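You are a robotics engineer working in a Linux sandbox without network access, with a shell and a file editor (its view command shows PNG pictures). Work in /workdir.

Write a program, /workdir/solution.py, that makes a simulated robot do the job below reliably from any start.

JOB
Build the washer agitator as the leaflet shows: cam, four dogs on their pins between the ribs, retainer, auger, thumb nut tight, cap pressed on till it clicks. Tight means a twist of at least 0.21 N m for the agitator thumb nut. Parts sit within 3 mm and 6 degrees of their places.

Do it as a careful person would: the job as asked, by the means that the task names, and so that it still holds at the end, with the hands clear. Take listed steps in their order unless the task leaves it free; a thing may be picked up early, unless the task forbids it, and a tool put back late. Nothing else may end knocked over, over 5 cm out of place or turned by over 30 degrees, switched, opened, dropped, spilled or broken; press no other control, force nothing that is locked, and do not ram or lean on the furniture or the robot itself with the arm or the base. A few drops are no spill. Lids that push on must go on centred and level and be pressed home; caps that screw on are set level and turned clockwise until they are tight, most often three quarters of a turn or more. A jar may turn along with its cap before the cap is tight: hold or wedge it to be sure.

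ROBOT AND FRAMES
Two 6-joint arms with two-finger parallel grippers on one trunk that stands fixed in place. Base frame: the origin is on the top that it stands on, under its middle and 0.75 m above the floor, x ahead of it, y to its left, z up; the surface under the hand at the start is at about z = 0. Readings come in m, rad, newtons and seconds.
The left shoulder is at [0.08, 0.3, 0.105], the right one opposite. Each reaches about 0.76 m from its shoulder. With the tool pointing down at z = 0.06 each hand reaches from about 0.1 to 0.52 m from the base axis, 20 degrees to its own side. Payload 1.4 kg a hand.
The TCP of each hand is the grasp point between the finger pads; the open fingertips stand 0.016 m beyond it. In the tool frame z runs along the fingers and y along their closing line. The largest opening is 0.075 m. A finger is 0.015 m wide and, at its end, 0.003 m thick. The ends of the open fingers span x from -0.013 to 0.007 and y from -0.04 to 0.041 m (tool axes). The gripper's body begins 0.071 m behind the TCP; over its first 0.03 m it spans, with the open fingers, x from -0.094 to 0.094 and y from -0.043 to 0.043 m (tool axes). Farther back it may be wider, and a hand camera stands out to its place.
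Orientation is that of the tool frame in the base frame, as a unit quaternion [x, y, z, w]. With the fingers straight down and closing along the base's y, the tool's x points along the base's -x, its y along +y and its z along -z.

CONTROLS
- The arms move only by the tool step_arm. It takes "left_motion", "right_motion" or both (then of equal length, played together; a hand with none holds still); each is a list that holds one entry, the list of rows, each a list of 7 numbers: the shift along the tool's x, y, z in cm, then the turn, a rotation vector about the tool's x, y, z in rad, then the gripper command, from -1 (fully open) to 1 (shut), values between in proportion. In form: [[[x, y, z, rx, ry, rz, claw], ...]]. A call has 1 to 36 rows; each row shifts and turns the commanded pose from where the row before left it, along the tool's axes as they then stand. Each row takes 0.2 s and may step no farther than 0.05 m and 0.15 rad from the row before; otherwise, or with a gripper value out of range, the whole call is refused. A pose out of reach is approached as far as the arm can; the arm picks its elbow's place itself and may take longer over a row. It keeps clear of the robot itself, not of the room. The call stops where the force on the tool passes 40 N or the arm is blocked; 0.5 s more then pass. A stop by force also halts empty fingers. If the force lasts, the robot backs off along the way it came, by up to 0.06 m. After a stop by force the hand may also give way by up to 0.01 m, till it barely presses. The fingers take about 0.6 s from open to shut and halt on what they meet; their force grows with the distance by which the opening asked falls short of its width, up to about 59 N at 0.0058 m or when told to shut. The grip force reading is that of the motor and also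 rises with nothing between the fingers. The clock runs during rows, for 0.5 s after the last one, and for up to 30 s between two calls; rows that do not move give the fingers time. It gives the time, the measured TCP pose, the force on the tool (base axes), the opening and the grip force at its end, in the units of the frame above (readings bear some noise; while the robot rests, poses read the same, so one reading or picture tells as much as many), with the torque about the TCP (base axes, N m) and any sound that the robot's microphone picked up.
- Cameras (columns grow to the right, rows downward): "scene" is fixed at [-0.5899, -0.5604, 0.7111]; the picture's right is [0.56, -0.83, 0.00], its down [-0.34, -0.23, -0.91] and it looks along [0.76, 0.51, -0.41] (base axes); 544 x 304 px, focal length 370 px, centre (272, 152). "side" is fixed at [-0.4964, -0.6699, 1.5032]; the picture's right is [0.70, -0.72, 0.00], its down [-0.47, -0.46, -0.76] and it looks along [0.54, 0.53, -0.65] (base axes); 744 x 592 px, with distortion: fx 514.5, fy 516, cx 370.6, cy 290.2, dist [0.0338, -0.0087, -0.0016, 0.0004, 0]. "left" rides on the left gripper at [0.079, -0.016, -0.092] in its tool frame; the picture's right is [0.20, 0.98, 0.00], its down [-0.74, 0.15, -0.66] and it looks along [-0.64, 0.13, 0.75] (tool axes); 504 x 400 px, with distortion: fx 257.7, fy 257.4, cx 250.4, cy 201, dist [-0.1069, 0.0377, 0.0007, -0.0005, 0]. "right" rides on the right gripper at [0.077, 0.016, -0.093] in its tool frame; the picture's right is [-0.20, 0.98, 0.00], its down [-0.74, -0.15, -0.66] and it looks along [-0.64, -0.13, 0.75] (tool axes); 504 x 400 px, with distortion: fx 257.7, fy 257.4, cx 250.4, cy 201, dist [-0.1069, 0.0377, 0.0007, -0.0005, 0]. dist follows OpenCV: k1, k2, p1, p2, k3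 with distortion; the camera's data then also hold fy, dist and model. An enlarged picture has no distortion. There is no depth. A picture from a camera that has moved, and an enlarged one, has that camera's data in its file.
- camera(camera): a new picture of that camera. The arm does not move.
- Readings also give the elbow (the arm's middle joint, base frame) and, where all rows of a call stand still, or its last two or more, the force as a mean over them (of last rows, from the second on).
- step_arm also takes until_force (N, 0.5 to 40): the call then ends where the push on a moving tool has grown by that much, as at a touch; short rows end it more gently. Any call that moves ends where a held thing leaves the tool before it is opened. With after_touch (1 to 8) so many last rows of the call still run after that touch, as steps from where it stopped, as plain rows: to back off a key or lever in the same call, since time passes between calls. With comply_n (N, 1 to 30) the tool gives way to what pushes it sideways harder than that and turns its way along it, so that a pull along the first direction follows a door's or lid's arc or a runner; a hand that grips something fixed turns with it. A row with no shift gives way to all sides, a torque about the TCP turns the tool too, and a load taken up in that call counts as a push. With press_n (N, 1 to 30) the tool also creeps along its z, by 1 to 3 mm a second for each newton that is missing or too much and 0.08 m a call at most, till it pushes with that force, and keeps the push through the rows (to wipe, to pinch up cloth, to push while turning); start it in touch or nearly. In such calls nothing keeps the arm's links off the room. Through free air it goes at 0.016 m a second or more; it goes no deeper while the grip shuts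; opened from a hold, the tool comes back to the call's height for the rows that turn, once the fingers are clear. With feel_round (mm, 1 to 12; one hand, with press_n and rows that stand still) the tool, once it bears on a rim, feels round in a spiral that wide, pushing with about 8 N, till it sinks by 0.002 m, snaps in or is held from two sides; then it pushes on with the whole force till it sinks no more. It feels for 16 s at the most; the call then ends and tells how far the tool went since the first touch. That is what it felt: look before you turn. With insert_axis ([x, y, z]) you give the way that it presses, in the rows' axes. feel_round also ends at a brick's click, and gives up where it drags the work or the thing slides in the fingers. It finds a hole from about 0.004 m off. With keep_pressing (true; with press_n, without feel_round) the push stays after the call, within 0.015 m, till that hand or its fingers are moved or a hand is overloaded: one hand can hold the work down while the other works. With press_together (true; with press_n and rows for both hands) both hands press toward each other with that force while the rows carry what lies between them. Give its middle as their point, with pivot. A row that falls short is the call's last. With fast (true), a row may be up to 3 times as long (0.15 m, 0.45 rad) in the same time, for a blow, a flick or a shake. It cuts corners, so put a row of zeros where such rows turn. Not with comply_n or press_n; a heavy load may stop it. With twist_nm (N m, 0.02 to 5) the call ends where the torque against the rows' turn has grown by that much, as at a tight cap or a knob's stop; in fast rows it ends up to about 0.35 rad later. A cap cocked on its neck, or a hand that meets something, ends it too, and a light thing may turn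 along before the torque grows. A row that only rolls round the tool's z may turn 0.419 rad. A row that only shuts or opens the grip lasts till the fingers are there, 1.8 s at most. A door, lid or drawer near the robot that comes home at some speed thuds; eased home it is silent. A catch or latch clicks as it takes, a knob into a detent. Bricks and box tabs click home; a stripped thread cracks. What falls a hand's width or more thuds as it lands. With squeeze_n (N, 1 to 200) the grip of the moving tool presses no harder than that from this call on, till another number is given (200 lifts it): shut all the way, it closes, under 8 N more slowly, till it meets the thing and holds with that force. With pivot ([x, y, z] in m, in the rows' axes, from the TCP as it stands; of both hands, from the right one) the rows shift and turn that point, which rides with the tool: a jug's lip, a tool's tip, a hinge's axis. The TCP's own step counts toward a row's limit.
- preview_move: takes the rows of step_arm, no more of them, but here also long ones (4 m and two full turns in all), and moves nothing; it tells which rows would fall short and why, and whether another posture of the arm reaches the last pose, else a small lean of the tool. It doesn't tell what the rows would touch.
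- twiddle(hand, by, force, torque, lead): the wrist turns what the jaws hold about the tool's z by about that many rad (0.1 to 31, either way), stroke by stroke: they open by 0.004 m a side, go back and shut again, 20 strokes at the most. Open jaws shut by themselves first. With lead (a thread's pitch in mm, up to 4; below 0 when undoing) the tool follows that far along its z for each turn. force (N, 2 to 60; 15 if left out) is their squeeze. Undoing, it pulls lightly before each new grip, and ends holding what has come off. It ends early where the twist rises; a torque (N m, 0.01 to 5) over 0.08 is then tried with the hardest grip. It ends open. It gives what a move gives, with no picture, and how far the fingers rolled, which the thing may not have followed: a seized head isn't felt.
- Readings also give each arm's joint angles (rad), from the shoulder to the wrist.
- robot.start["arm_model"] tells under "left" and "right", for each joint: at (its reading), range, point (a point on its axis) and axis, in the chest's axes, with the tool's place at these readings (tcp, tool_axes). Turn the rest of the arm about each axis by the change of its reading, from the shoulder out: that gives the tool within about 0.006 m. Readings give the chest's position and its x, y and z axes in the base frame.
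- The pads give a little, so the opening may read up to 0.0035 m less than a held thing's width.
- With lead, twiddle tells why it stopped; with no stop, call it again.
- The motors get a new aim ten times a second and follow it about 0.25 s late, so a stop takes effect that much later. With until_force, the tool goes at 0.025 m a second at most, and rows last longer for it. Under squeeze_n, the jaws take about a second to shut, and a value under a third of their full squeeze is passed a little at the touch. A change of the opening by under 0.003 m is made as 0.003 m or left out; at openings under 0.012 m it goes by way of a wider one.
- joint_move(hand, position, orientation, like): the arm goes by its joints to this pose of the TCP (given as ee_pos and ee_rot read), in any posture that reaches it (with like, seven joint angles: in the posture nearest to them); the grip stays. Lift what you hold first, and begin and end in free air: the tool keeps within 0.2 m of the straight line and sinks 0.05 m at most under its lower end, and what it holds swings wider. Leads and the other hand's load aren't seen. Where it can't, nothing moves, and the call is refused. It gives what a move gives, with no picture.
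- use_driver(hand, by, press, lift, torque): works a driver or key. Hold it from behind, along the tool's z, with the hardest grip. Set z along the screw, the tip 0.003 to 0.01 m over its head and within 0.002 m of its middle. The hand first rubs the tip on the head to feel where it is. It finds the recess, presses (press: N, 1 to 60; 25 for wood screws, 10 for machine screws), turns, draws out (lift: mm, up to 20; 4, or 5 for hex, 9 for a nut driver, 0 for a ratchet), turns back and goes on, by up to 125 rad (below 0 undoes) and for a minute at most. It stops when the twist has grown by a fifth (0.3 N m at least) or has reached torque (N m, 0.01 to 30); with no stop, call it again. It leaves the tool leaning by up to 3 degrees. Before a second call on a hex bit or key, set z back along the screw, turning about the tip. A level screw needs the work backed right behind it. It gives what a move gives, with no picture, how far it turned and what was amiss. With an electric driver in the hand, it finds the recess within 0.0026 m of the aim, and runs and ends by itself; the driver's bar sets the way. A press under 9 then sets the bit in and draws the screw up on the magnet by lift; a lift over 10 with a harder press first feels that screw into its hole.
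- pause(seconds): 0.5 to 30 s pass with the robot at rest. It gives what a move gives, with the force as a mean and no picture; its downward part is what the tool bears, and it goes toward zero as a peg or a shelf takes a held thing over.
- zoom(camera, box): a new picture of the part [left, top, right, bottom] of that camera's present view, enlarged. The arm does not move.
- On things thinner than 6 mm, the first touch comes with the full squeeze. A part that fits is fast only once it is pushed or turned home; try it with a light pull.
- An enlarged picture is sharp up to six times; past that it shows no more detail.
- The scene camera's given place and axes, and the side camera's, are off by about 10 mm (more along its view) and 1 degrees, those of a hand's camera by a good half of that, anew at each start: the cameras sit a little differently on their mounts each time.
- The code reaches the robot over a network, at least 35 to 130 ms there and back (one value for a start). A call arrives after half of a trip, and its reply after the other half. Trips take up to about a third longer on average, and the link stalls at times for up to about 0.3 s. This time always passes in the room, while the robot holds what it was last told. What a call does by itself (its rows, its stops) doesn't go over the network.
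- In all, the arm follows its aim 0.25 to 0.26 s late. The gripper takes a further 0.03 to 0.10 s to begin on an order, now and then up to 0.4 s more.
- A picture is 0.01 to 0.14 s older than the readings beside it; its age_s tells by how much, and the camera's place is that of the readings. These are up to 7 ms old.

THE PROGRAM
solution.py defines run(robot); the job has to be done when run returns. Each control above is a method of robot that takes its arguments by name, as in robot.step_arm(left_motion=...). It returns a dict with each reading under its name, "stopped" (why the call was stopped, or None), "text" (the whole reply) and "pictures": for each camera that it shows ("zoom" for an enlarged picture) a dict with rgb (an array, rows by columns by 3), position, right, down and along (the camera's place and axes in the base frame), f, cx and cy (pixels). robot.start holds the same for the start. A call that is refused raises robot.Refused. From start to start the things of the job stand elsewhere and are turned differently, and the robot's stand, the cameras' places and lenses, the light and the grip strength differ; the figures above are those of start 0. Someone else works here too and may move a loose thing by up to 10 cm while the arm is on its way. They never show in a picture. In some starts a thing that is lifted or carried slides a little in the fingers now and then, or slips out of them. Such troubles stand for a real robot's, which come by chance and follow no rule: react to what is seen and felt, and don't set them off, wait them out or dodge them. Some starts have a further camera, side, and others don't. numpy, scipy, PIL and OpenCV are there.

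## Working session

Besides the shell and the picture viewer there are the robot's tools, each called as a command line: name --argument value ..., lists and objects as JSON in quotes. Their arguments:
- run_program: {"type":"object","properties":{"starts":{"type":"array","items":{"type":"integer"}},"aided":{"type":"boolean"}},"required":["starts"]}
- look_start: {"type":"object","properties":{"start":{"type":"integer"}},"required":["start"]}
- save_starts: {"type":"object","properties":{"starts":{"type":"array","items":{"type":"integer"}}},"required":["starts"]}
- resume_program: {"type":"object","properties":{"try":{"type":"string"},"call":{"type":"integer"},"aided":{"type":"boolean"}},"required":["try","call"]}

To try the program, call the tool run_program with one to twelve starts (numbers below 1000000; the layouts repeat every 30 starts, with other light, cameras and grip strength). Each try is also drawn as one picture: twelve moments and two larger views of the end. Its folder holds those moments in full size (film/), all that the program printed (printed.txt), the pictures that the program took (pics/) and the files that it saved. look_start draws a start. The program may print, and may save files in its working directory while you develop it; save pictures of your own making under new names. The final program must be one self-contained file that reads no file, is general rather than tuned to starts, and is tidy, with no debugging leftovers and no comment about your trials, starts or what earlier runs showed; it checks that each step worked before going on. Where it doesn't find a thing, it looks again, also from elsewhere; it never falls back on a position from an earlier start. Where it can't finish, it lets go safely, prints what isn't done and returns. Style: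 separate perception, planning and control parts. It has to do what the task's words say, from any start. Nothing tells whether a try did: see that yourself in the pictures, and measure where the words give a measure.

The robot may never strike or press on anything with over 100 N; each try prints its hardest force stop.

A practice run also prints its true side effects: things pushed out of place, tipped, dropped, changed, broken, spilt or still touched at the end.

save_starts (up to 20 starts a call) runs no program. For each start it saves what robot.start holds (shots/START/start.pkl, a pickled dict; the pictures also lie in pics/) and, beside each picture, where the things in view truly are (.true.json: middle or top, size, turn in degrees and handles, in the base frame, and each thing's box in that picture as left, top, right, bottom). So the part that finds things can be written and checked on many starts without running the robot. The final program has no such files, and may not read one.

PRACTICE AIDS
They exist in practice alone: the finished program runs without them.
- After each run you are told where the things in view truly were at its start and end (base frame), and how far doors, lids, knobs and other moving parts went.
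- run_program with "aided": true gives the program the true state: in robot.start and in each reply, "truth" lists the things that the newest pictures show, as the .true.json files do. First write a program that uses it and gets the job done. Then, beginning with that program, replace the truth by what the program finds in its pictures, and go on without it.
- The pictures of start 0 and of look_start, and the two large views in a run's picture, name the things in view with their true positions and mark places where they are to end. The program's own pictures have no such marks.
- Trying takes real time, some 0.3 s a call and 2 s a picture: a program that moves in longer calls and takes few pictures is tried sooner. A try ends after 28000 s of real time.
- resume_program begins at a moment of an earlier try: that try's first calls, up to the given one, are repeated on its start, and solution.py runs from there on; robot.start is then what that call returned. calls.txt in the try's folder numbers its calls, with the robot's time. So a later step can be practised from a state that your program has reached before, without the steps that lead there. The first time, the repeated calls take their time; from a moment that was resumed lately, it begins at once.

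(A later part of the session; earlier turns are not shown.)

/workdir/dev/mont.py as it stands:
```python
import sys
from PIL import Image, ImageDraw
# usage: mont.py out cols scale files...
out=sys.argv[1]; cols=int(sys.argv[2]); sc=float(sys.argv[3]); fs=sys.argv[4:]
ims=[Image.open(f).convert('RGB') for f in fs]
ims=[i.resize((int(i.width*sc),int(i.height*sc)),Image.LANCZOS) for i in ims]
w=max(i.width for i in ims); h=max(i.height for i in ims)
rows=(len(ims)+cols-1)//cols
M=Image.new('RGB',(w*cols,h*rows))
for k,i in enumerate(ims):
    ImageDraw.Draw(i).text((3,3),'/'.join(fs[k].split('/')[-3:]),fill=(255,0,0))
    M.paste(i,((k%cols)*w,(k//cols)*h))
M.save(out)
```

run_program --starts '[2,3,4,5,6,8,9,10,11,12,13,14]'

```text
start 2: the program ran to its end; ended at 865 s after 630 calls; force stops 0; side effects: spray was pushed out of place; picture: runs/027_start2/film.png
truly, at the start (base frame, m): agitator base middle [0.211, -0.101, 0.076], turned 84.0 degrees; agitator cam middle [0.221, 0.359, 0.026], turned -93.0 degrees; agitator dog middle [0.332, 0.374, 0.015], turned -139.0 degrees; agitator dog middle [0.316, 0.322, 0.015], turned -3.0 degrees; agitator dog middle [0.321, 0.277, 0.015], turned 118.0 degrees; agitator dog middle [0.31, 0.218, 0.015], turned -3.0 degrees; dog retainer middle [0.215, 0.244, 0.017], turned -93.0 degrees; agitator auger middle [0.266, -0.332, 0.05], turned -82.0 degrees; agitator thumb nut middle [0.233, -0.459, 0.016], turned 124.0 degrees; agitator cap middle [0.345, -0.443, 0.024], turned 62.0 degrees; dog parts board middle [0.262, 0.299, 0.006], turned -93.0 degrees; spray bottle trigger middle [0.511, -0.315, 0.225], turned to -0.0 degrees (shut 0.0, open 20.0); spray bottle middle [0.548, -0.313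, 0.135], turned 3.0 degrees; dish sponge middle [0.582, 0.292, 0.016]; auger parts board middle [0.271, -0.372, 0.006], turned -82.0 degrees; washing machine agitator leaflet middle [0.551, -0.023, 0.133], turned -89.0 degrees
truly, at the end (base frame, m): agitator base middle [0.211, -0.101, 0.076], turned 84.0 degrees; agitator cam middle [0.211, -0.101, 0.09], turned 15.0 degrees; agitator dog middle [0.197, -0.074, 0.085], turned -180.0 degrees; agitator dog middle [0.239, -0.087, 0.085], turned 90.0 degrees; agitator dog middle [0.182, -0.115, 0.085], turned -92.0 degrees; agitator dog middle [0.225, -0.129, 0.085], turned -2.0 degrees; dog retainer middle [0.211, -0.101, 0.102], turned -123.0 degrees; agitator auger middle [0.211, -0.1, 0.1], turned -109.0 degrees; agitator thumb nut middle [0.211, -0.101, 0.157], turned 99.0 degrees; agitator cap middle [0.345, -0.443, 0.024], turned 62.0 degrees; auger parts board middle [0.271, -0.372, 0.006], turned -82.0 degrees; dog parts board middle [0.262, 0.299, 0.006], turned -93.0 degrees; spray bottle middle [0.566, -0.264, 0.135], turned -40.0 degrees; spray bottle trigger middle [0.56, -0.217, 0.22], turned to -0.0 degrees (shut 0.0, open 20.0); carrot top middle [0.533, -0.454, 0.012], turned -163.0 degrees; celery stub middle [0.525, -0.496, 0.012], turned -43.0 degrees
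truly, parts that move: spray bottle trigger turns from 0 (shut) to 20 (open) degrees: -0 at the start, -0 to -0 on the way, -0 at the end
c596 Trying to tighten the thumb nut: a pose is out of reach.
c602 Trying to tighten the thumb nut: a pose is out of reach.
c608 Trying to tighten the thumb nut: a pose is out of reach.
c614 Trying to tighten the thumb nut: a pose is out of reach.
c620 Trying to tighten the thumb nut: a pose is out of reach.
c626 Trying to tighten the thumb nut: a pose is out of reach.
c630 Not done: tighten the thumb nut; set the cap on; press the cap home; take the hands away

start 3: the program did not end by itself; ended at 42 s after 34 calls; force stops 0; side effects: none; picture: runs/027_start3/film.png
truly, at the start (base frame, m): agitator base middle [0.217, -0.161, 0.076], turned -178.0 degrees; agitator cam middle [0.326, 0.251, 0.026], turned -88.0 degrees; agitator dog middle [0.418, 0.271, 0.015], turned 56.0 degrees; agitator dog middle [0.423, 0.223, 0.015], turned 2.0 degrees; agitator dog middle [0.413, 0.179, 0.015], turned 35.0 degrees; agitator dog middle [0.41, 0.123, 0.015], turned 40.0 degrees; dog retainer middle [0.33, 0.136, 0.017], turned -88.0 degrees; agitator auger middle [0.34, -0.453, 0.05], turned -89.0 degrees; agitator thumb nut middle [0.298, -0.568, 0.016], turned -89.0 degrees; agitator cap middle [0.396, -0.574, 0.024], turned 9.0 degrees; dog parts board middle [0.372, 0.195, 0.006], turned -88.0 degrees; spray bottle middle [0.546, -0.425, 0.135], turned 18.0 degrees; spray bottle trigger middle [0.511, -0.436, 0.225], turned to -0.0 degrees (shut 0.0, open 20.0); auger parts board middle [0.341, -0.493, 0.006], turned -89.0 degrees; dish sponge middle [0.605, 0.177, 0.016]; washing machine agitator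 leaflet middle [0.602, -0.12, 0.133], turned -91.0 degrees
truly, at the end (base frame, m): agitator base middle [0.217, -0.161, 0.076], turned -178.0 degrees; agitator cam middle [0.326, 0.251, 0.026], turned -88.0 degrees; agitator dog middle [0.418, 0.271, 0.015], turned 56.0 degrees; agitator dog middle [0.423, 0.223, 0.015], turned 2.0 degrees; agitator dog middle [0.413, 0.179, 0.015], turned 35.0 degrees; agitator dog middle [0.41, 0.123, 0.015], turned 40.0 degrees; dog retainer middle [0.33, 0.136, 0.017], turned -88.0 degrees; agitator auger middle [0.34, -0.453, 0.05], turned -89.0 degrees; agitator thumb nut middle [0.298, -0.568, 0.016], turned -89.0 degrees; agitator cap middle [0.396, -0.574, 0.024], turned 9.0 degrees; dog parts board middle [0.372, 0.195, 0.006], turned -88.0 degrees; auger parts board middle [0.341, -0.493, 0.006], turned -89.0 degrees; spray bottle trigger middle [0.511, -0.436, 0.225], turned to -0.0 degrees (shut 0.0, open 20.0); spray bottle middle [0.546, -0.425, 0.135], turned 18.0 degrees; dish sponge middle [0.605, 0.177, 0.016]; carrot top middle [0.57, -0.561, 0.012], turned -150.0 degrees
truly, parts that move: spray bottle trigger turns from 0 (shut) to 20 (open) degrees: -0 at the start, -0 to -0 on the way, -0 at the end

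start 4: the program ran to its end; ended at 1186 s after 819 calls; force stops 0; side effects: none; picture: runs/027_start4/film.png
truly, at the start (base frame, m): agitator base middle [0.177, -0.109, 0.076], turned 79.0 degrees; agitator cam middle [0.226, 0.253, 0.026], turned -90.0 degrees; agitator dog middle [0.325, 0.265, 0.015], turned -177.0 degrees; agitator dog middle [0.323, 0.221, 0.015], turned 0.0 degrees; agitator dog middle [0.323, 0.169, 0.015], turned 0.0 degrees; agitator dog middle [0.332, 0.134, 0.015], turned -131.0 degrees; dog retainer middle [0.226, 0.137, 0.017], turned -90.0 degrees; agitator auger middle [0.288, -0.408, 0.05], turned -87.0 degrees; agitator thumb nut middle [0.238, -0.507, 0.016], turned 31.0 degrees; agitator cap middle [0.338, -0.518, 0.024], turned -87.0 degrees; washing machine agitator leaflet middle [0.529, -0.152, 0.133], turned -90.0 degrees; spray bottle trigger middle [0.49, -0.432, 0.225], turned to -0.0 degrees (shut 0.0, open 20.0); spray bottle middle [0.525, -0.442, 0.135], turned -16.0 degrees; dog parts board middle [0.27, 0.195, 0.006], turned -90.0 degrees; auger parts board middle [0.29, -0.448, 0.006], turned -87.0 degrees; dish sponge middle [0.577, 0.128, 0.016]
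truly, at the end (base frame, m): agitator base middle [0.177, -0.109, 0.076], turned 78.0 degrees; agitator cam middle [0.176, -0.108, 0.09], turned -174.0 degrees; agitator dog middle [0.166, -0.078, 0.085], turned 171.0 degrees; agitator dog middle [0.206, -0.099, 0.085], turned 81.0 degrees; agitator dog middle [0.146, -0.118, 0.085], turned -101.0 degrees; agitator dog middle [0.186, -0.138, 0.085], turned -11.0 degrees; dog retainer middle [0.176, -0.108, 0.102], turned -113.0 degrees; agitator auger middle [0.176, -0.109, 0.1], turned -83.0 degrees; agitator thumb nut middle [0.177, -0.109, 0.15], turned 47.0 degrees; agitator cap middle [0.176, -0.109, 0.15], turned -24.0 degrees; auger parts board middle [0.291, -0.448, 0.006], turned -87.0 degrees; spray bottle trigger middle [0.49, -0.432, 0.225], turned to -0.0 degrees (shut 0.0, open 20.0); dog parts board middle [0.27, 0.195, 0.006], turned -90.0 degrees; spray bottle middle [0.525, -0.442, 0.135], turned -16.0 degrees; washing machine agitator leaflet middle [0.529, -0.152, 0.133], turned -90.0 degrees; carrot top middle [0.52, -0.59, 0.012], turned -129.0 degrees
truly, parts that move: spray bottle trigger turns from 0 (shut) to 20 (open) degrees: -0 at the start, -0 to -0 on the way, -0 at the end; pizza box lid turns from 90 (shut) to 0 (open) degrees: 0 at the start, 0 to 0 on the way, 0 at the end; pizza box left lid wing turns from 90 (shut) to 0 (open) degrees: 0 at the start, 0 to 0 on the way, 0 at the end
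c493 Trying to fit the auger: the right arm was stopped: stopped in row 8 (right hand): the held thing left the tool; the commanded pose is now the measured one.
c747 Trying to set the cap on: the right arm was stopped: stopped in row 8 (right hand): the held thing left the tool; the commanded pose is now the measured one.
c765 Trying to set the cap on: the cap is not where it was.
c819 The agitator is built.

start 5: the program ran to its end; ended at 832 s after 586 calls; force stops 0; side effects: none; picture: runs/027_start5/film.png
truly, at the start (base frame, m): agitator base middle [0.217, -0.131, 0.076], turned 168.0 degrees; agitator cam middle [0.276, 0.253, 0.026], turned -90.0 degrees; agitator dog middle [0.373, 0.273, 0.015], turned 0.0 degrees; agitator dog middle [0.373, 0.221, 0.015], turned 0.0 degrees; agitator dog middle [0.373, 0.169, 0.015], turned 0.0 degrees; agitator dog middle [0.373, 0.117, 0.015], turned 0.0 degrees; dog retainer middle [0.293, 0.143, 0.017], turned -171.0 degrees; agitator auger middle [0.29, -0.455, 0.05], turned -73.0 degrees; agitator thumb nut middle [0.282, -0.577, 0.016], turned -73.0 degrees; agitator cap middle [0.365, -0.549, 0.024], turned -73.0 degrees; dog parts board middle [0.32, 0.195, 0.006], turned -90.0 degrees; dish sponge middle [0.568, 0.202, 0.016]; spray bottle trigger middle [0.556, -0.443, 0.225], turned to -0.0 degrees (shut 0.0, open 20.0); auger parts board middle [0.302, -0.493, 0.006], turned -73.0 degrees; spray bottle middle [0.592, -0.448, 0.135], turned -8.0 degrees; washing machine agitator leaflet middle [0.574, -0.103, 0.133], turned -91.0 degrees
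truly, at the end (base frame, m): agitator base middle [0.303, -0.173, 0.076], turned 163.0 degrees; agitator cam middle [0.304, -0.173, 0.09], turned -14.0 degrees; agitator dog middle [0.305, -0.142, 0.085], turned 151.0 degrees; agitator dog middle [0.335, -0.175, 0.085], turned 60.0 degrees; agitator dog middle [0.272, -0.172, 0.085], turned -119.0 degrees; agitator dog middle [0.302, -0.204, 0.085], turned -29.0 degrees; dog retainer middle [0.304, -0.173, 0.102], turned 161.0 degrees; agitator auger middle [0.304, -0.173, 0.1], turned -49.0 degrees; agitator thumb nut middle [0.303, -0.173, 0.157], turned -66.0 degrees; agitator cap middle [0.365, -0.549, 0.024], turned -73.0 degrees; auger parts board middle [0.302, -0.493, 0.006], turned -73.0 degrees; dog parts board middle [0.32, 0.195, 0.006], turned -90.0 degrees; spray bottle trigger middle [0.556, -0.443, 0.225], turned to -0.0 degrees (shut 0.0, open 20.0); spray bottle middle [0.592, -0.448, 0.135], turned -8.0 degrees; dish sponge middle [0.568, 0.202, 0.016]; washing machine agitator leaflet middle [0.574, -0.103, 0.133], turned -91.0 degrees
truly, parts that move: spray bottle trigger turns from 0 (shut) to 20 (open) degrees: -0 at the start, -0 to -0 on the way, -0 at the end
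c363 Trying to fit dog 4: a pose is out of reach.
c552 Trying to tighten the thumb nut: a pose is out of reach.
c558 Trying to tighten the thumb nut: a pose is out of reach.
c564 Trying to tighten the thumb nut: a pose is out of reach.
c570 Trying to tighten the thumb nut: a pose is out of reach.
c576 Trying to tighten the thumb nut: a pose is out of reach.
c582 Trying to tighten the thumb nut: a pose is out of reach.
c586 Not done: tighten the thumb nut; set the cap on; press the cap home; take the hands away

start 6: the program ran to its end; ended at 314 s after 163 calls; force stops 0; side effects: none; picture: runs/027_start6/film.png
truly, at the start (base frame, m): agitator base middle [0.206, -0.095, 0.076], turned -83.0 degrees; agitator cam middle [0.276, 0.353, 0.026], turned -90.0 degrees; agitator dog middle [0.373, 0.373, 0.015], turned 0.0 degrees; agitator dog middle [0.373, 0.321, 0.015], turned 0.0 degrees; agitator dog middle [0.373, 0.269, 0.015], turned 0.0 degrees; agitator dog middle [0.355, 0.222, 0.015], turned 3.0 degrees; dog retainer middle [0.276, 0.237, 0.017], turned -90.0 degrees; agitator auger middle [0.327, -0.347, 0.05], turned -75.0 degrees; agitator thumb nut middle [0.305, -0.454, 0.016], turned 73.0 degrees; agitator cap middle [0.398, -0.444, 0.024], turned -75.0 degrees; dog parts board middle [0.32, 0.295, 0.006], turned -90.0 degrees; auger parts board middle [0.337, -0.386, 0.006], turned -75.0 degrees; dish sponge middle [0.586, 0.265, 0.016]; spray bottle trigger middle [0.599, -0.348, 0.225], turned to -0.0 degrees (shut 0.0, open 20.0); spray bottle middle [0.635, -0.355, 0.135], turned -11.0 degrees; carrot top middle [0.591, -0.493, 0.012], turned -143.0 degrees
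truly, at the end (base frame, m): agitator base middle [0.206, -0.095, 0.076], turned -83.0 degrees; agitator cam middle [0.184, 0.116, 0.018], turned -164.0 degrees; agitator dog middle [0.373, 0.373, 0.015], turned 0.0 degrees; agitator dog middle [0.373, 0.321, 0.015], turned 0.0 degrees; agitator dog middle [0.373, 0.269, 0.015], turned 0.0 degrees; agitator dog middle [0.355, 0.222, 0.015], turned 3.0 degrees; dog retainer middle [0.276, 0.237, 0.017], turned -90.0 degrees; agitator auger middle [0.327, -0.347, 0.05], turned -75.0 degrees; agitator thumb nut middle [0.305, -0.454, 0.016], turned 73.0 degrees; agitator cap middle [0.398, -0.444, 0.024], turned -75.0 degrees; auger parts board middle [0.337, -0.386, 0.006], turned -75.0 degrees; dog parts board middle [0.32, 0.295, 0.006], turned -90.0 degrees; spray bottle trigger middle [0.599, -0.348, 0.225], turned to -0.0 degrees (shut 0.0, open 20.0); spray bottle middle [0.635, -0.355, 0.135], turned -11.0 degrees; dish sponge middle [0.586, 0.265, 0.016]; carrot top middle [0.591, -0.493, 0.012], turned -143.0 degrees
truly, parts that move: spray bottle trigger turns from 0 (shut) to 20 (open) degrees: -0 at the start, -0 to -0 on the way, -0 at the end
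c94 Trying to fit the cam: the cam is not where it was.
c107 Trying to fit the cam: the cam is not where it was.
c120 Trying to fit the cam: the cam is not where it was.
c133 Trying to fit the cam: the cam is not where it was.
c146 Trying to fit the cam: the cam is not where it was.
c159 Trying to fit the cam: the cam is not where it was.
c163 Not done: fit the cam; fit dog 1; fit dog 2; fit dog 3; fit dog 4; fit the retainer; fit the auger; start the thumb nut; tighten the thumb nut; set the cap on; press the cap home; take the hands away

start 8: the program ran to its end; ended at 494 s after 238 calls; force stops 0; side effects: none; picture: runs/027_start8/film.png
truly, at the start (base frame, m): agitator base middle [0.254, -0.152, 0.076], turned 81.0 degrees; agitator cam middle [0.232, 0.287, 0.026], turned -81.0 degrees; agitator dog middle [0.324, 0.323, 0.015], turned 9.0 degrees; agitator dog middle [0.332, 0.272, 0.015], turned 9.0 degrees; agitator dog middle [0.341, 0.22, 0.015], turned 9.0 degrees; agitator dog middle [0.368, 0.158, 0.015], turned 66.0 degrees; dog retainer middle [0.251, 0.173, 0.017], turned -81.0 degrees; agitator auger middle [0.305, -0.368, 0.05], turned -90.0 degrees; agitator thumb nut middle [0.262, -0.482, 0.016], turned -90.0 degrees; agitator cap middle [0.35, -0.479, 0.024], turned -90.0 degrees; dog parts board middle [0.285, 0.237, 0.006], turned -81.0 degrees; auger parts board middle [0.305, -0.408, 0.006], turned -90.0 degrees; dish sponge middle [0.578, 0.248, 0.016]; spray bottle middle [0.587, -0.391, 0.135], turned 23.0 degrees; spray bottle trigger middle [0.553, -0.405, 0.225], turned to -0.0 degrees (shut 0.0, open 20.0); washing machine agitator leaflet middle [0.533, -0.035, 0.133], turned -91.0 degrees
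truly, at the end (base frame, m): agitator base middle [0.254, -0.152, 0.076], turned 81.0 degrees; agitator cam middle [0.254, -0.153, 0.09], turned -129.0 degrees; agitator dog middle [0.324, 0.323, 0.015], turned 9.0 degrees; agitator dog middle [0.332, 0.272, 0.015], turned 9.0 degrees; agitator dog middle [0.341, 0.22, 0.015], turned 9.0 degrees; agitator dog middle [0.268, -0.125, 0.085], turned 126.0 degrees; dog retainer middle [0.251, 0.173, 0.017], turned -81.0 degrees; agitator auger middle [0.305, -0.368, 0.05], turned -90.0 degrees; agitator thumb nut middle [0.262, -0.482, 0.016], turned -90.0 degrees; agitator cap middle [0.35, -0.479, 0.024], turned -90.0 degrees; auger parts board middle [0.305, -0.408, 0.006], turned -90.0 degrees; dog parts board middle [0.285, 0.237, 0.006], turned -81.0 degrees; spray bottle trigger middle [0.553, -0.405, 0.225], turned to -0.0 degrees (shut 0.0, open 20.0); spray bottle middle [0.587, -0.391, 0.135], turned 23.0 degrees; dish sponge middle [0.578, 0.248, 0.016]; carrot top middle [0.553, -0.534, 0.012], turned -162.0 degrees
truly, parts that move: spray bottle trigger turns from 0 (shut) to 20 (open) degrees: -0 at the start, -0 to -0 on the way, -0 at the end; pizza box left lid wing turns from 90 (shut) to 0 (open) degrees: 0 at the start, 0 to 0 on the way, 0 at the end; pizza box left side turns from 90 (shut) to 0 (open) degrees: 0 at the start, 0 to 0 on the way, 0 at the end; pizza box left back ear turns from 90 (shut) to 0 (open) degrees: 0 at the start, 0 to 0 on the way, 0 at the end; pizza box left front ear turns from 90 (shut) to 0 (open) degrees: -0 at the start, -0 to -0 on the way, -0 at the end
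c209 Trying to fit dog 1: the dog does not lie in its seat.
c214 Trying to fit dog 1: no grasp suits the dog.
c219 Trying to fit dog 1: no grasp suits the dog.
c224 Trying to fit dog 1: no grasp suits the dog.
c229 Trying to fit dog 1: no grasp suits the dog.
c234 Trying to fit dog 1: no grasp suits the dog.
c238 Not done: fit dog 1; fit dog 2; fit dog 3; fit dog 4; fit the retainer; fit the auger; start the thumb nut; tighten the thumb nut; set the cap on; press the cap home; take the hands away

start 9: the program ran to its end; ended at 864 s after 617 calls; force stops 0; side effects: none; picture: runs/027_start9/film.png
truly, at the start (base frame, m): agitator base middle [0.214, -0.082, 0.076], turned 112.0 degrees; agitator cam middle [0.279, 0.29, 0.026], turned -81.0 degrees; agitator dog middle [0.371, 0.324, 0.015], turned 9.0 degrees; agitator dog middle [0.379, 0.273, 0.015], turned 9.0 degrees; agitator dog middle [0.396, 0.233, 0.015], turned 61.0 degrees; agitator dog middle [0.395, 0.17, 0.015], turned 9.0 degrees; dog retainer middle [0.296, 0.175, 0.017], turned -81.0 degrees; agitator auger middle [0.349, -0.376, 0.05], turned -115.0 degrees; agitator thumb nut middle [0.26, -0.46, 0.016], turned -115.0 degrees; agitator cap middle [0.341, -0.496, 0.024], turned -115.0 degrees; dog parts board middle [0.331, 0.239, 0.006], turned -81.0 degrees; auger parts board middle [0.332, -0.412, 0.006], turned -115.0 degrees; spray bottle middle [0.62, -0.39, 0.135], turned -11.0 degrees; dish sponge middle [0.62, 0.233, 0.016]; washing machine agitator leaflet middle [0.598, -0.083, 0.133], turned -90.0 degrees; scrap saucer middle [0.598, -0.534, 0.01], turned -1.0 degrees
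truly, at the end (base frame, m): agitator base middle [0.214, -0.082, 0.076], turned 112.0 degrees; agitator cam middle [0.215, -0.082, 0.09], turned 25.0 degrees; agitator dog middle [0.196, -0.056, 0.085], turned -170.0 degrees; agitator dog middle [0.239, -0.062, 0.085], turned 102.0 degrees; agitator dog middle [0.189, -0.1, 0.085], turned -80.0 degrees; agitator dog middle [0.234, -0.106, 0.085], turned 10.0 degrees; dog retainer middle [0.215, -0.081, 0.102], turned -115.0 degrees; agitator auger middle [0.214, -0.081, 0.1], turned -82.0 degrees; agitator thumb nut middle [0.214, -0.082, 0.157], turned 170.0 degrees; agitator cap middle [0.341, -0.496, 0.024], turned -115.0 degrees; auger parts board middle [0.332, -0.412, 0.006], turned -115.0 degrees; dog parts board middle [0.331, 0.239, 0.006], turned -81.0 degrees; spray bottle trigger middle [0.584, -0.383, 0.225], turned to -0.0 degrees (shut 0.0, open 20.0); spray bottle middle [0.62, -0.39, 0.135], turned -11.0 degrees; carrot top middle [0.585, -0.512, 0.012], turned -151.0 degrees; celery stub middle [0.585, -0.554, 0.012], turned -31.0 degrees
truly, parts that move: spray bottle trigger turns from 0 (shut) to 20 (open) degrees: -0 at the start, -0 to -0 on the way, -0 at the end
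c583 Trying to tighten the thumb nut: a pose is out of reach.
c589 Trying to tighten the thumb nut: a pose is out of reach.
c595 Trying to tighten the thumb nut: a pose is out of reach.
c601 Trying to tighten the thumb nut: a pose is out of reach.
c607 Trying to tighten the thumb nut: a pose is out of reach.
c613 Trying to tighten the thumb nut: a pose is out of reach.
c617 Not done: tighten the thumb nut; set the cap on; press the cap home; take the hands away

start 10: the program did not end by itself; ended at 62 s after 39 calls; force stops 0; side effects: none; picture: runs/027_start10/film.png
truly, at the start (base frame, m): agitator base middle [0.258, -0.102, 0.076], turned 129.0 degrees; agitator cam middle [0.299, 0.254, 0.026], turned -91.0 degrees; agitator dog middle [0.384, 0.272, 0.015], turned -16.0 degrees; agitator dog middle [0.396, 0.22, 0.015], turned -1.0 degrees; agitator dog middle [0.395, 0.168, 0.015], turned -1.0 degrees; agitator dog middle [0.397, 0.129, 0.015], turned -15.0 degrees; dog retainer middle [0.298, 0.138, 0.017], turned -91.0 degrees; agitator auger middle [0.288, -0.438, 0.05], turned -79.0 degrees; agitator thumb nut middle [0.266, -0.558, 0.016], turned -79.0 degrees; agitator cap middle [0.352, -0.539, 0.024], turned -79.0 degrees; dog parts board middle [0.342, 0.195, 0.006], turned -91.0 degrees; spray bottle trigger middle [0.537, -0.423, 0.225], turned to -0.0 degrees (shut 0.0, open 20.0); spray bottle middle [0.57, -0.439, 0.135], turned -26.0 degrees; auger parts board middle [0.295, -0.477, 0.006], turned -79.0 degrees; washing machine agitator leaflet middle [0.595, -0.151, 0.133], turned -92.0 degrees; dish sponge middle [0.639, 0.156, 0.016]
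truly, at the end (base frame, m): agitator base middle [0.258, -0.102, 0.076], turned 129.0 degrees; agitator cam middle [0.299, 0.254, 0.026], turned -91.0 degrees; agitator dog middle [0.384, 0.272, 0.015], turned -16.0 degrees; agitator dog middle [0.396, 0.22, 0.015], turned -1.0 degrees; agitator dog middle [0.395, 0.168, 0.015], turned -1.0 degrees; agitator dog middle [0.397, 0.129, 0.015], turned -15.0 degrees; dog retainer middle [0.298, 0.138, 0.017], turned -91.0 degrees; agitator auger middle [0.288, -0.438, 0.05], turned -79.0 degrees; agitator thumb nut middle [0.266, -0.558, 0.016], turned -79.0 degrees; agitator cap middle [0.352, -0.539, 0.024], turned -79.0 degrees; dog parts board middle [0.342, 0.195, 0.006], turned -91.0 degrees; auger parts board middle [0.295, -0.477, 0.006], turned -79.0 degrees; spray bottle trigger middle [0.537, -0.423, 0.225], turned to -0.0 degrees (shut 0.0, open 20.0); spray bottle middle [0.57, -0.439, 0.135], turned -26.0 degrees; dish sponge middle [0.639, 0.156, 0.016]; washing machine agitator leaflet middle [0.595, -0.151, 0.133], turned -92.0 degrees
truly, parts that move: spray bottle trigger turns from 0 (shut) to 20 (open) degrees: -0 at the start, -0 to -0 on the way, -0 at the end

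start 11: the program did not end by itself; ended at 49 s after 32 calls; force stops 0; side effects: none; picture: runs/027_start11/film.png
truly, at the start (base frame, m): agitator base middle [0.225, -0.112, 0.076], turned -175.0 degrees; agitator cam middle [0.276, 0.253, 0.026], turned -90.0 degrees; agitator dog middle [0.373, 0.273, 0.015], turned 0.0 degrees; agitator dog middle [0.374, 0.222, 0.015], turned 86.0 degrees; agitator dog middle [0.373, 0.169, 0.015], turned 0.0 degrees; agitator dog middle [0.373, 0.117, 0.015], turned 0.0 degrees; dog retainer middle [0.276, 0.137, 0.017], turned -90.0 degrees; agitator auger middle [0.309, -0.406, 0.05], turned -60.0 degrees; agitator thumb nut middle [0.329, -0.526, 0.016], turned -60.0 degrees; agitator cap middle [0.404, -0.48, 0.024], turned -60.0 degrees; auger parts board middle [0.33, -0.44, 0.006], turned -60.0 degrees; dog parts board middle [0.32, 0.195, 0.006], turned -90.0 degrees; dish sponge middle [0.615, 0.147, 0.016]; spray bottle trigger middle [0.535, -0.437, 0.225], turned to -0.0 degrees (shut 0.0, open 20.0); spray bottle middle [0.571, -0.445, 0.135], turned -12.0 degrees; carrot top middle [0.583, -0.597, 0.012], turned -140.0 degrees
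truly, at the end (base frame, m): agitator base middle [0.225, -0.112, 0.076], turned -175.0 degrees; agitator cam middle [0.276, 0.253, 0.026], turned -90.0 degrees; agitator dog middle [0.373, 0.273, 0.015], turned 0.0 degrees; agitator dog middle [0.374, 0.222, 0.015], turned 86.0 degrees; agitator dog middle [0.373, 0.169, 0.015], turned 0.0 degrees; agitator dog middle [0.373, 0.117, 0.015], turned 0.0 degrees; dog retainer middle [0.276, 0.137, 0.017], turned -90.0 degrees; agitator auger middle [0.309, -0.406, 0.05], turned -60.0 degrees; agitator thumb nut middle [0.329, -0.526, 0.016], turned -60.0 degrees; agitator cap middle [0.404, -0.48, 0.024], turned -60.0 degrees; dog parts board middle [0.32, 0.195, 0.006], turned -90.0 degrees; auger parts board middle [0.33, -0.44, 0.006], turned -60.0 degrees; spray bottle trigger middle [0.535, -0.437, 0.225], turned to -0.0 degrees (shut 0.0, open 20.0); spray bottle middle [0.571, -0.445, 0.135], turned -12.0 degrees; washing machine agitator leaflet middle [0.595, -0.15, 0.133], turned -90.0 degrees; dish sponge middle [0.615, 0.147, 0.016]
truly, parts that move: spray bottle trigger turns from 0 (shut) to 20 (open) degrees: -0 at the start, -0 to -0 on the way, -0 at the end

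start 12: the program ran to its end; ended at 868 s after 560 calls; force stops 0; side effects: none; picture: runs/027_start12/film.png
truly, at the start (base frame, m): agitator base middle [0.204, -0.081, 0.076], turned 86.0 degrees; agitator cam middle [0.258, 0.314, 0.026], turned 16.0 degrees; agitator dog middle [0.347, 0.309, 0.015], turned 126.0 degrees; agitator dog middle [0.337, 0.274, 0.015], turned -7.0 degrees; agitator dog middle [0.331, 0.222, 0.015], turned -7.0 degrees; agitator dog middle [0.324, 0.171, 0.015], turned -7.0 degrees; dog retainer middle [0.254, 0.198, 0.017], turned -6.0 degrees; agitator auger middle [0.312, -0.394, 0.05], turned -97.0 degrees; agitator thumb nut middle [0.276, -0.484, 0.016], turned -15.0 degrees; agitator cap middle [0.342, -0.511, 0.024], turned -97.0 degrees; auger parts board middle [0.307, -0.434, 0.006], turned -97.0 degrees; dog parts board middle [0.281, 0.254, 0.006], turned -97.0 degrees; dish sponge middle [0.558, 0.237, 0.016]; spray bottle trigger middle [0.501, -0.377, 0.225], turned to -0.0 degrees (shut 0.0, open 20.0); carrot top middle [0.514, -0.517, 0.012], turned -151.0 degrees; spray bottle middle [0.534, -0.394, 0.135], turned -27.0 degrees
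truly, at the end (base frame, m): agitator base middle [0.204, -0.081, 0.076], turned 86.0 degrees; agitator cam middle [0.269, 0.25, 0.035], turned 5.0 degrees; agitator dog middle [0.347, 0.309, 0.015], turned 126.0 degrees; agitator dog middle [0.337, 0.274, 0.015], turned -7.0 degrees; agitator dog middle [0.331, 0.222, 0.015], turned -7.0 degrees; agitator dog middle [0.324, 0.171, 0.015], turned -7.0 degrees; dog retainer middle [0.254, 0.198, 0.017], turned -6.0 degrees; agitator auger middle [0.312, -0.394, 0.05], turned -97.0 degrees; agitator thumb nut middle [0.276, -0.484, 0.016], turned -15.0 degrees; agitator cap middle [0.342, -0.511, 0.024], turned -97.0 degrees; auger parts board middle [0.307, -0.434, 0.006], turned -97.0 degrees; dog parts board middle [0.281, 0.254, 0.006], turned -97.0 degrees; spray bottle trigger middle [0.501, -0.377, 0.225], turned to -0.0 degrees (shut 0.0, open 20.0); spray bottle middle [0.534, -0.394, 0.135], turned -27.0 degrees; carrot top middle [0.514, -0.517, 0.012], turned -151.0 degrees; dish sponge middle [0.558, 0.237, 0.016]
truly, parts that move: spray bottle trigger turns from 0 (shut) to 20 (open) degrees: -0 at the start, -0 to -0 on the way, -0 at the end
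c67 Trying to fit the cam: the left arm was stopped: stopped in row 9 (left hand): the held thing left the tool; the commanded pose is now the measured one.
c165 Trying to fit the cam: the cam is nowhere to be seen.
c262 Trying to fit the cam: the cam is nowhere to be seen.
c359 Trying to fit the cam: the cam is nowhere to be seen.
c457 Trying to fit the cam: the cam is nowhere to be seen.
c556 Trying to fit the cam: the cam is nowhere to be seen.
c560 Not done: fit the cam; fit dog 1; fit dog 2; fit dog 3; fit dog 4; fit the retainer; fit the auger; start the thumb nut; tighten the thumb nut; set the cap on; press the cap home; take the hands away

start 13: the program did not end by itself; ended at 72 s after 34 calls; force stops 0; side effects: none; picture: runs/027_start13/film.png
truly, at the start (base frame, m): agitator base middle [0.222, -0.084, 0.076], turned -111.0 degrees; agitator cam middle [0.276, 0.353, 0.026], turned -90.0 degrees; agitator dog middle [0.373, 0.373, 0.015], turned 0.0 degrees; agitator dog middle [0.373, 0.321, 0.015], turned 0.0 degrees; agitator dog middle [0.373, 0.269, 0.015], turned 0.0 degrees; agitator dog middle [0.379, 0.234, 0.015], turned -176.0 degrees; dog retainer middle [0.296, 0.248, 0.017], turned 79.0 degrees; agitator auger middle [0.304, -0.345, 0.05], turned -88.0 degrees; agitator thumb nut middle [0.264, -0.461, 0.016], turned -88.0 degrees; agitator cap middle [0.352, -0.455, 0.024], turned -88.0 degrees; dog parts board middle [0.32, 0.295, 0.006], turned -90.0 degrees; dish sponge middle [0.57, 0.257, 0.016]; spray bottle trigger middle [0.537, -0.319, 0.225], turned to -0.0 degrees (shut 0.0, open 20.0); spray bottle middle [0.574, -0.319, 0.135], turned 0.0 degrees; auger parts board middle [0.306, -0.385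, 0.006], turned -88.0 degrees; washing machine agitator leaflet middle [0.546, -0.054, 0.133], turned -89.0 degrees
truly, at the end (base frame, m): agitator base middle [0.222, -0.084, 0.076], turned -111.0 degrees; agitator cam middle [0.276, 0.353, 0.026], turned -90.0 degrees; agitator dog middle [0.373, 0.373, 0.015], turned 0.0 degrees; agitator dog middle [0.373, 0.321, 0.015], turned 0.0 degrees; agitator dog middle [0.373, 0.269, 0.015], turned 0.0 degrees; agitator dog middle [0.379, 0.234, 0.015], turned -176.0 degrees; dog retainer middle [0.296, 0.248, 0.017], turned 79.0 degrees; agitator auger middle [0.304, -0.345, 0.05], turned -88.0 degrees; agitator thumb nut middle [0.264, -0.461, 0.016], turned -88.0 degrees; agitator cap middle [0.352, -0.455, 0.024], turned -88.0 degrees; dog parts board middle [0.32, 0.295, 0.006], turned -90.0 degrees; auger parts board middle [0.306, -0.385, 0.006], turned -88.0 degrees; spray bottle trigger middle [0.537, -0.319, 0.225], turned to -0.0 degrees (shut 0.0, open 20.0); spray bottle middle [0.574, -0.319, 0.135], turned 0.0 degrees; carrot top middle [0.53, -0.46, 0.012], turned -159.0 degrees; dish sponge middle [0.57, 0.257, 0.016]
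truly, parts that move: spray bottle trigger turns from 0 (shut) to 20 (open) degrees: -0 at the start, -0 to -0 on the way, -0 at the end

start 14: the program ran to its end; ended at 185 s after 129 calls; force stops 0; side effects: none; picture: runs/027_start14/film.png
truly, at the start (base frame, m): agitator base middle [0.205, -0.094, 0.076], turned 174.0 degrees; agitator cam middle [0.226, 0.353, 0.026], turned -90.0 degrees; agitator dog middle [0.323, 0.373, 0.015], turned 0.0 degrees; agitator dog middle [0.323, 0.321, 0.015], turned 0.0 degrees; agitator dog middle [0.337, 0.283, 0.015], turned 41.0 degrees; agitator dog middle [0.323, 0.217, 0.015], turned 0.0 degrees; dog retainer middle [0.226, 0.237, 0.017], turned -90.0 degrees; agitator auger middle [0.294, -0.359, 0.05], turned -104.0 degrees; agitator thumb nut middle [0.224, -0.459, 0.016], turned -104.0 degrees; agitator cap middle [0.31, -0.478, 0.024], turned -104.0 degrees; auger parts board middle [0.284, -0.398, 0.006], turned -104.0 degrees; dog parts board middle [0.27, 0.295, 0.006], turned -90.0 degrees; dish sponge middle [0.57, 0.296, 0.016]; spray bottle trigger middle [0.458, -0.352, 0.225], turned to -0.0 degrees (shut 0.0, open 20.0); spray bottle middle [0.494, -0.36, 0.135], turned -12.0 degrees; carrot top middle [0.54, -0.486, 0.012], turned -158.0 degrees
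truly, at the end (base frame, m): agitator base middle [0.205, -0.094, 0.076], turned 174.0 degrees; agitator cam middle [0.226, 0.353, 0.026], turned -90.0 degrees; agitator dog middle [0.323, 0.373, 0.015], turned 0.0 degrees; agitator dog middle [0.323, 0.321, 0.015], turned 0.0 degrees; agitator dog middle [0.337, 0.283, 0.015], turned 41.0 degrees; agitator dog middle [0.323, 0.217, 0.015], turned 0.0 degrees; dog retainer middle [0.226, 0.237, 0.017], turned -90.0 degrees; agitator auger middle [0.294, -0.359, 0.05], turned -104.0 degrees; agitator thumb nut middle [0.224, -0.459, 0.016], turned -104.0 degrees; agitator cap middle [0.31, -0.478, 0.024], turned -104.0 degrees; spray bottle trigger middle [0.458, -0.352, 0.225], turned to -0.0 degrees (shut 0.0, open 20.0); dog parts board middle [0.27, 0.295, 0.006], turned -90.0 degrees; auger parts board middle [0.284, -0.398, 0.006], turned -104.0 degrees; spray bottle middle [0.494, -0.36, 0.135], turned -12.0 degrees; dish sponge middle [0.57, 0.296, 0.016]; carrot top middle [0.54, -0.486, 0.012], turned -158.0 degrees
truly, parts that move: spray bottle trigger turns from 0 (shut) to 20 (open) degrees: -0 at the start, -0 to -0 on the way, -0 at the end
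c20 Trying to find the base: the base was not found.
c41 Trying to find the base: the base was not found.
c62 Trying to find the base: the base was not found.
c83 Trying to find the base: the base was not found.
c104 Trying to find the base: the base was not found.
c125 Trying to find the base: the base was not found.
c129 Not done: find the base; find the parts; fit the cam; fit dog 1; fit dog 2; fit dog 3; fit dog 4; fit the retainer; fit the auger; start the thumb nut; tighten the thumb nut; set the cap on; press the cap home; take the hands away
```

```bash
cd /workdir; for r in runs/027*; do echo $r $(grep '^== .*wall' $r/log.txt | sed -n '1p;$p' | cut -d' ' -f2,6-); done
```

```text
runs/027_start10 c2 t=0 cpu=1 wall=01:56:54 rss=302 c32 t=44 cpu=10 wall=01:57:52 rss=302
runs/027_start11 c2 t=0 cpu=1 wall=01:57:17 rss=301 c27 t=42 cpu=10 wall=01:58:22 rss=301
runs/027_start12 c2 t=0 cpu=1 wall=01:57:14 rss=302 c57 t=116 cpu=47 wall=02:01:16 rss=875
runs/027_start13 c2 t=0 cpu=1 wall=01:56:55 rss=301 c25 t=37 cpu=8 wall=01:57:43 rss=301
runs/027_start14 c2 t=0 cpu=1 wall=01:56:54 rss=302 c2 t=0 cpu=1 wall=01:56:54 rss=302
runs/027_start2 c2 t=0 cpu=1 wall=01:57:35 rss=304 c595 nut t=830 cpu=179 wall=02:19:46 rss=955
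runs/027_start3 c2 t=0 cpu=1 wall=01:57:33 rss=302 c29 t=34 cpu=10 wall=01:58:36 rss=307
runs/027_start4 c2 t=0 cpu=1 wall=01:57:17 rss=301 c818 away t=1182 cpu=200 wall=02:34:44 rss=941
runs/027_start5 c2 t=0 cpu=1 wall=01:56:54 rss=327 c551 nut t=795 cpu=160 wall=02:18:16 rss=987
runs/027_start6 c2 t=0 cpu=1 wall=01:57:37 rss=302 c58 t=118 cpu=45 wall=02:01:29 rss=836
runs/027_start8 c2 t=0 cpu=1 wall=01:57:17 rss=302 c145 t=227 cpu=73 wall=02:03:55 rss=865
runs/027_start9 c2 t=0 cpu=1 wall=01:57:38 rss=302 c582 nut t=827 cpu=166 wall=02:19:09 rss=1453
```

```bash
cd /workdir && dmesg 2>/dev/null | tail -3; cat /sys/fs/cgroup/memory.events 2>/dev/null; ls runs/027_start2/film; python3 dev/mont.py /tmp/m.jpg 4 0.62 $(ls runs/027_start2/film/* | head -12); awk '/fit the auger/,/c602/' runs/027_start2/log.txt | cut -c1-150
```

```text
00_0s.png
01_23s.png
02_79s.png
03_120s.png
04_158s.png
05_218s.png
06_273s.png
07_378s.png
08_469s.png
09_578s.png
10_791s.png
11_865s.png
== c491 fit the auger t=704 cpu=164 wall=02:16:02 rss=955
  #115 c494 sight auger 0.73 (247.7 -336.4 8.9 y-74.6 t0.4) d [-3.4  1.3 -0. ] [ 0.4 -0.1 -4.3] 0.6s
   c497-497 settle [-0.2  0.9 -0.2  6.9  0.4 -1.4] lag [ 0.3 -1.9  1.5]
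   c498-498 shut 50.4 mm 21 N
  #116 c500 sight_load auger 0.73 (20.8 -0.3 80.1 y-20.5 t160.7) d [-0.  -0.3  0.4] [0.3 0.1 0.9] 0.2s
   c492-500 take right auger (247.7 -336.4 8.9 y-74.6 t0.4)
  #117 c502 sight_load auger 0.69 (20.7 -0.2 80.4 y-18.3 t160.6) d [-0.1  0.1  0.3] [0.6 0.  2. ] 0.3s
  #118 c507 sight_load auger 0.69 (20.8 -0.3 80.3 y-16.9 t160.6) d [ 0.1 -0.  -0. ] [0.5 0.1 1.3] 0.2s
  #119 c508 sight base 0.54 (199.5 -102.3 0.1 y88.4 t0.1) d [0.3 0.9 0.4] [0.1 0.  6.5] 0.2s
   c509-512 settle [ 0.2 -0.5  0.2 -1.2 -4.6  7. ] lag [-1.5 -1.  -1.3]
   c513-531 lower [-0.1 -0.1  0.6 -5.2  0.2  0.3] lag [-1.9 -2.9  2.9] F [-0.4 -0.8  5.4]
  #120 c535 sight auger 0.73 (199.5 -101.8 57.9 y-106.6 t0.2) d [-0.2  0.4  0.4] [ 0.2  0.  -0. ] 0.3s
  #121 c536 sight base 0.70 (198.7 -102.4 -0.2 y82.1 t0.1) d [-0.7 -0.2 -0.4] [ 0.1  0.  -6.2] 0.2s
   c535-536 check_seat [0.8 0.6 0.1 0.2 0.  6.2] 
== c536 start the thumb nut t=751 cpu=169 wall=02:17:25 rss=955
  #122 c539 sight thumb nut 0.54 (213.9 -462.6 10.2 y-44.9 t0.2) d [-1.5  0.6  0.8] [-0.1  0.1  0. ] 0.8s
   c543-543 settle [-0.7  0.1 -0.7  1.7  1.6 -1.3] lag [ 2.  -1.1  3.5]
   c544-544 shut 26.8 mm 22 N
  #123 c546 sight_load thumb nut 0.71 (-0.3 -0.4 19.9 y-179.6 t170.1) d [ 0.4 -0.4 -0.4] [0.4 0.2 0.4] 0.4s
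   c537-546 take right thumb nut (213.9 -462.6 10.2 y-44.9 t0.2)
  #124 c549 sight_load thumb nut 0.65 (0.2 -0.3 20.6 y-179.8 t172.0) d [0.5 0.  0.8] [-0.3  1.8 -0.3] 0.4s
   c552-555 lower [-0.2 -0.9 -1.9 -5.6  1.1 -0.2] lag [1.5 2.4 8.5] F [1.9 5.4 4.4]
  #125 c559 sight thumb nut 0.70 (159.7 70.3 2.2 y30.0 t0.5) d [-0.4 -0.6  0.4] [-0.2  0.4  0. ] 0.3s
  #126 c562 sight thumb nut 0.74 (160.0 71.4 1.3 y74.9 t0.2) d [ 0.3  1.1 -1. ] [ 0.1  0.1 -0.1] 1.2s
   c566-566 settle [-0.1 -0.5 -0.9 -5.1 -2.8  2.1] lag [0.3 1.5 4.7]
   c567-567 shut 26.8 mm 22 N
  #127 c569 sight_load thumb nut 0.79 (1.9 -0.3 21.0 y180.0 t170.0) d [ 1.1 -0.3 -0. ] [-0.  -0.2  0. ] 0.5s
   c560-569 take right thumb nut (160.0 71.4 1.3 y74.9 t0.2)
   c570-570 shut 26.4 mm 43 N
  #128 c572 sight_load thumb nut 0.82 (1.8 -0.3 21.0 y-180.0 t170.4) d [-0.1 -0.   0. ] [-0.  -0.3  0.1] 0.6s
  #129 c574 sight auger 0.76 (199.9 -102.9 57.9 y-106.1 t0.2) d [ 1.2 -0.5  0.2] [ 0.2 -0.   0.5] 0.4s
  #130 c579 sight_load thumb nut 0.83 (1.9 -0.3 21.0 y-180.0 t170.3) d [ 0.1  0.  -0.1] [-0.  0.  0.] 0.6s
  #131 c580 sight auger 0.75 (199.2 -102.7 57.9 y-106.5 t0.2) d [-0.7  0.2 -0. ] [ 0.1 -0.2 -0.4] 0.3s
   c581-584 settle [-0.5 -0.3  0.3  2.2  2.6 -2.7] lag [ 1.8  1.1 -0.9]
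   c585-589 lower [ 0.6  0.4 -0.6 -1.7  7.6 -0.8] lag [-0.6 -0.4  6.1] F [2.2 0.9 5.7]
   c590-590 swing -100 False (199.4 -102.7 168.9 y155.6 t169.0) F [0.2 2.3 7.4] T [-35.  11.  12.] op 26.4
   c570-592 start_thread (199.3 -103.0 169.5 y155.9 t168.9) [-1.3 -2.6 -7.1]
== c595 tighten the thumb nut t=830 cpu=179 wall=02:19:46 rss=955
!! c596 Trying to tighten the thumb nut: a pose is out of reach.
== c596 recover right opening 43.6
  #132 c601 sight base 0.58 (198.9 -103.7 0.2 y82.0 t0.2) d [ 0.2 -1.2  0.4] [ 0.1 -0.1 -0.2] 0.3s
!! c602 Trying to tighten the thumb nut: a pose is out of reach.
```

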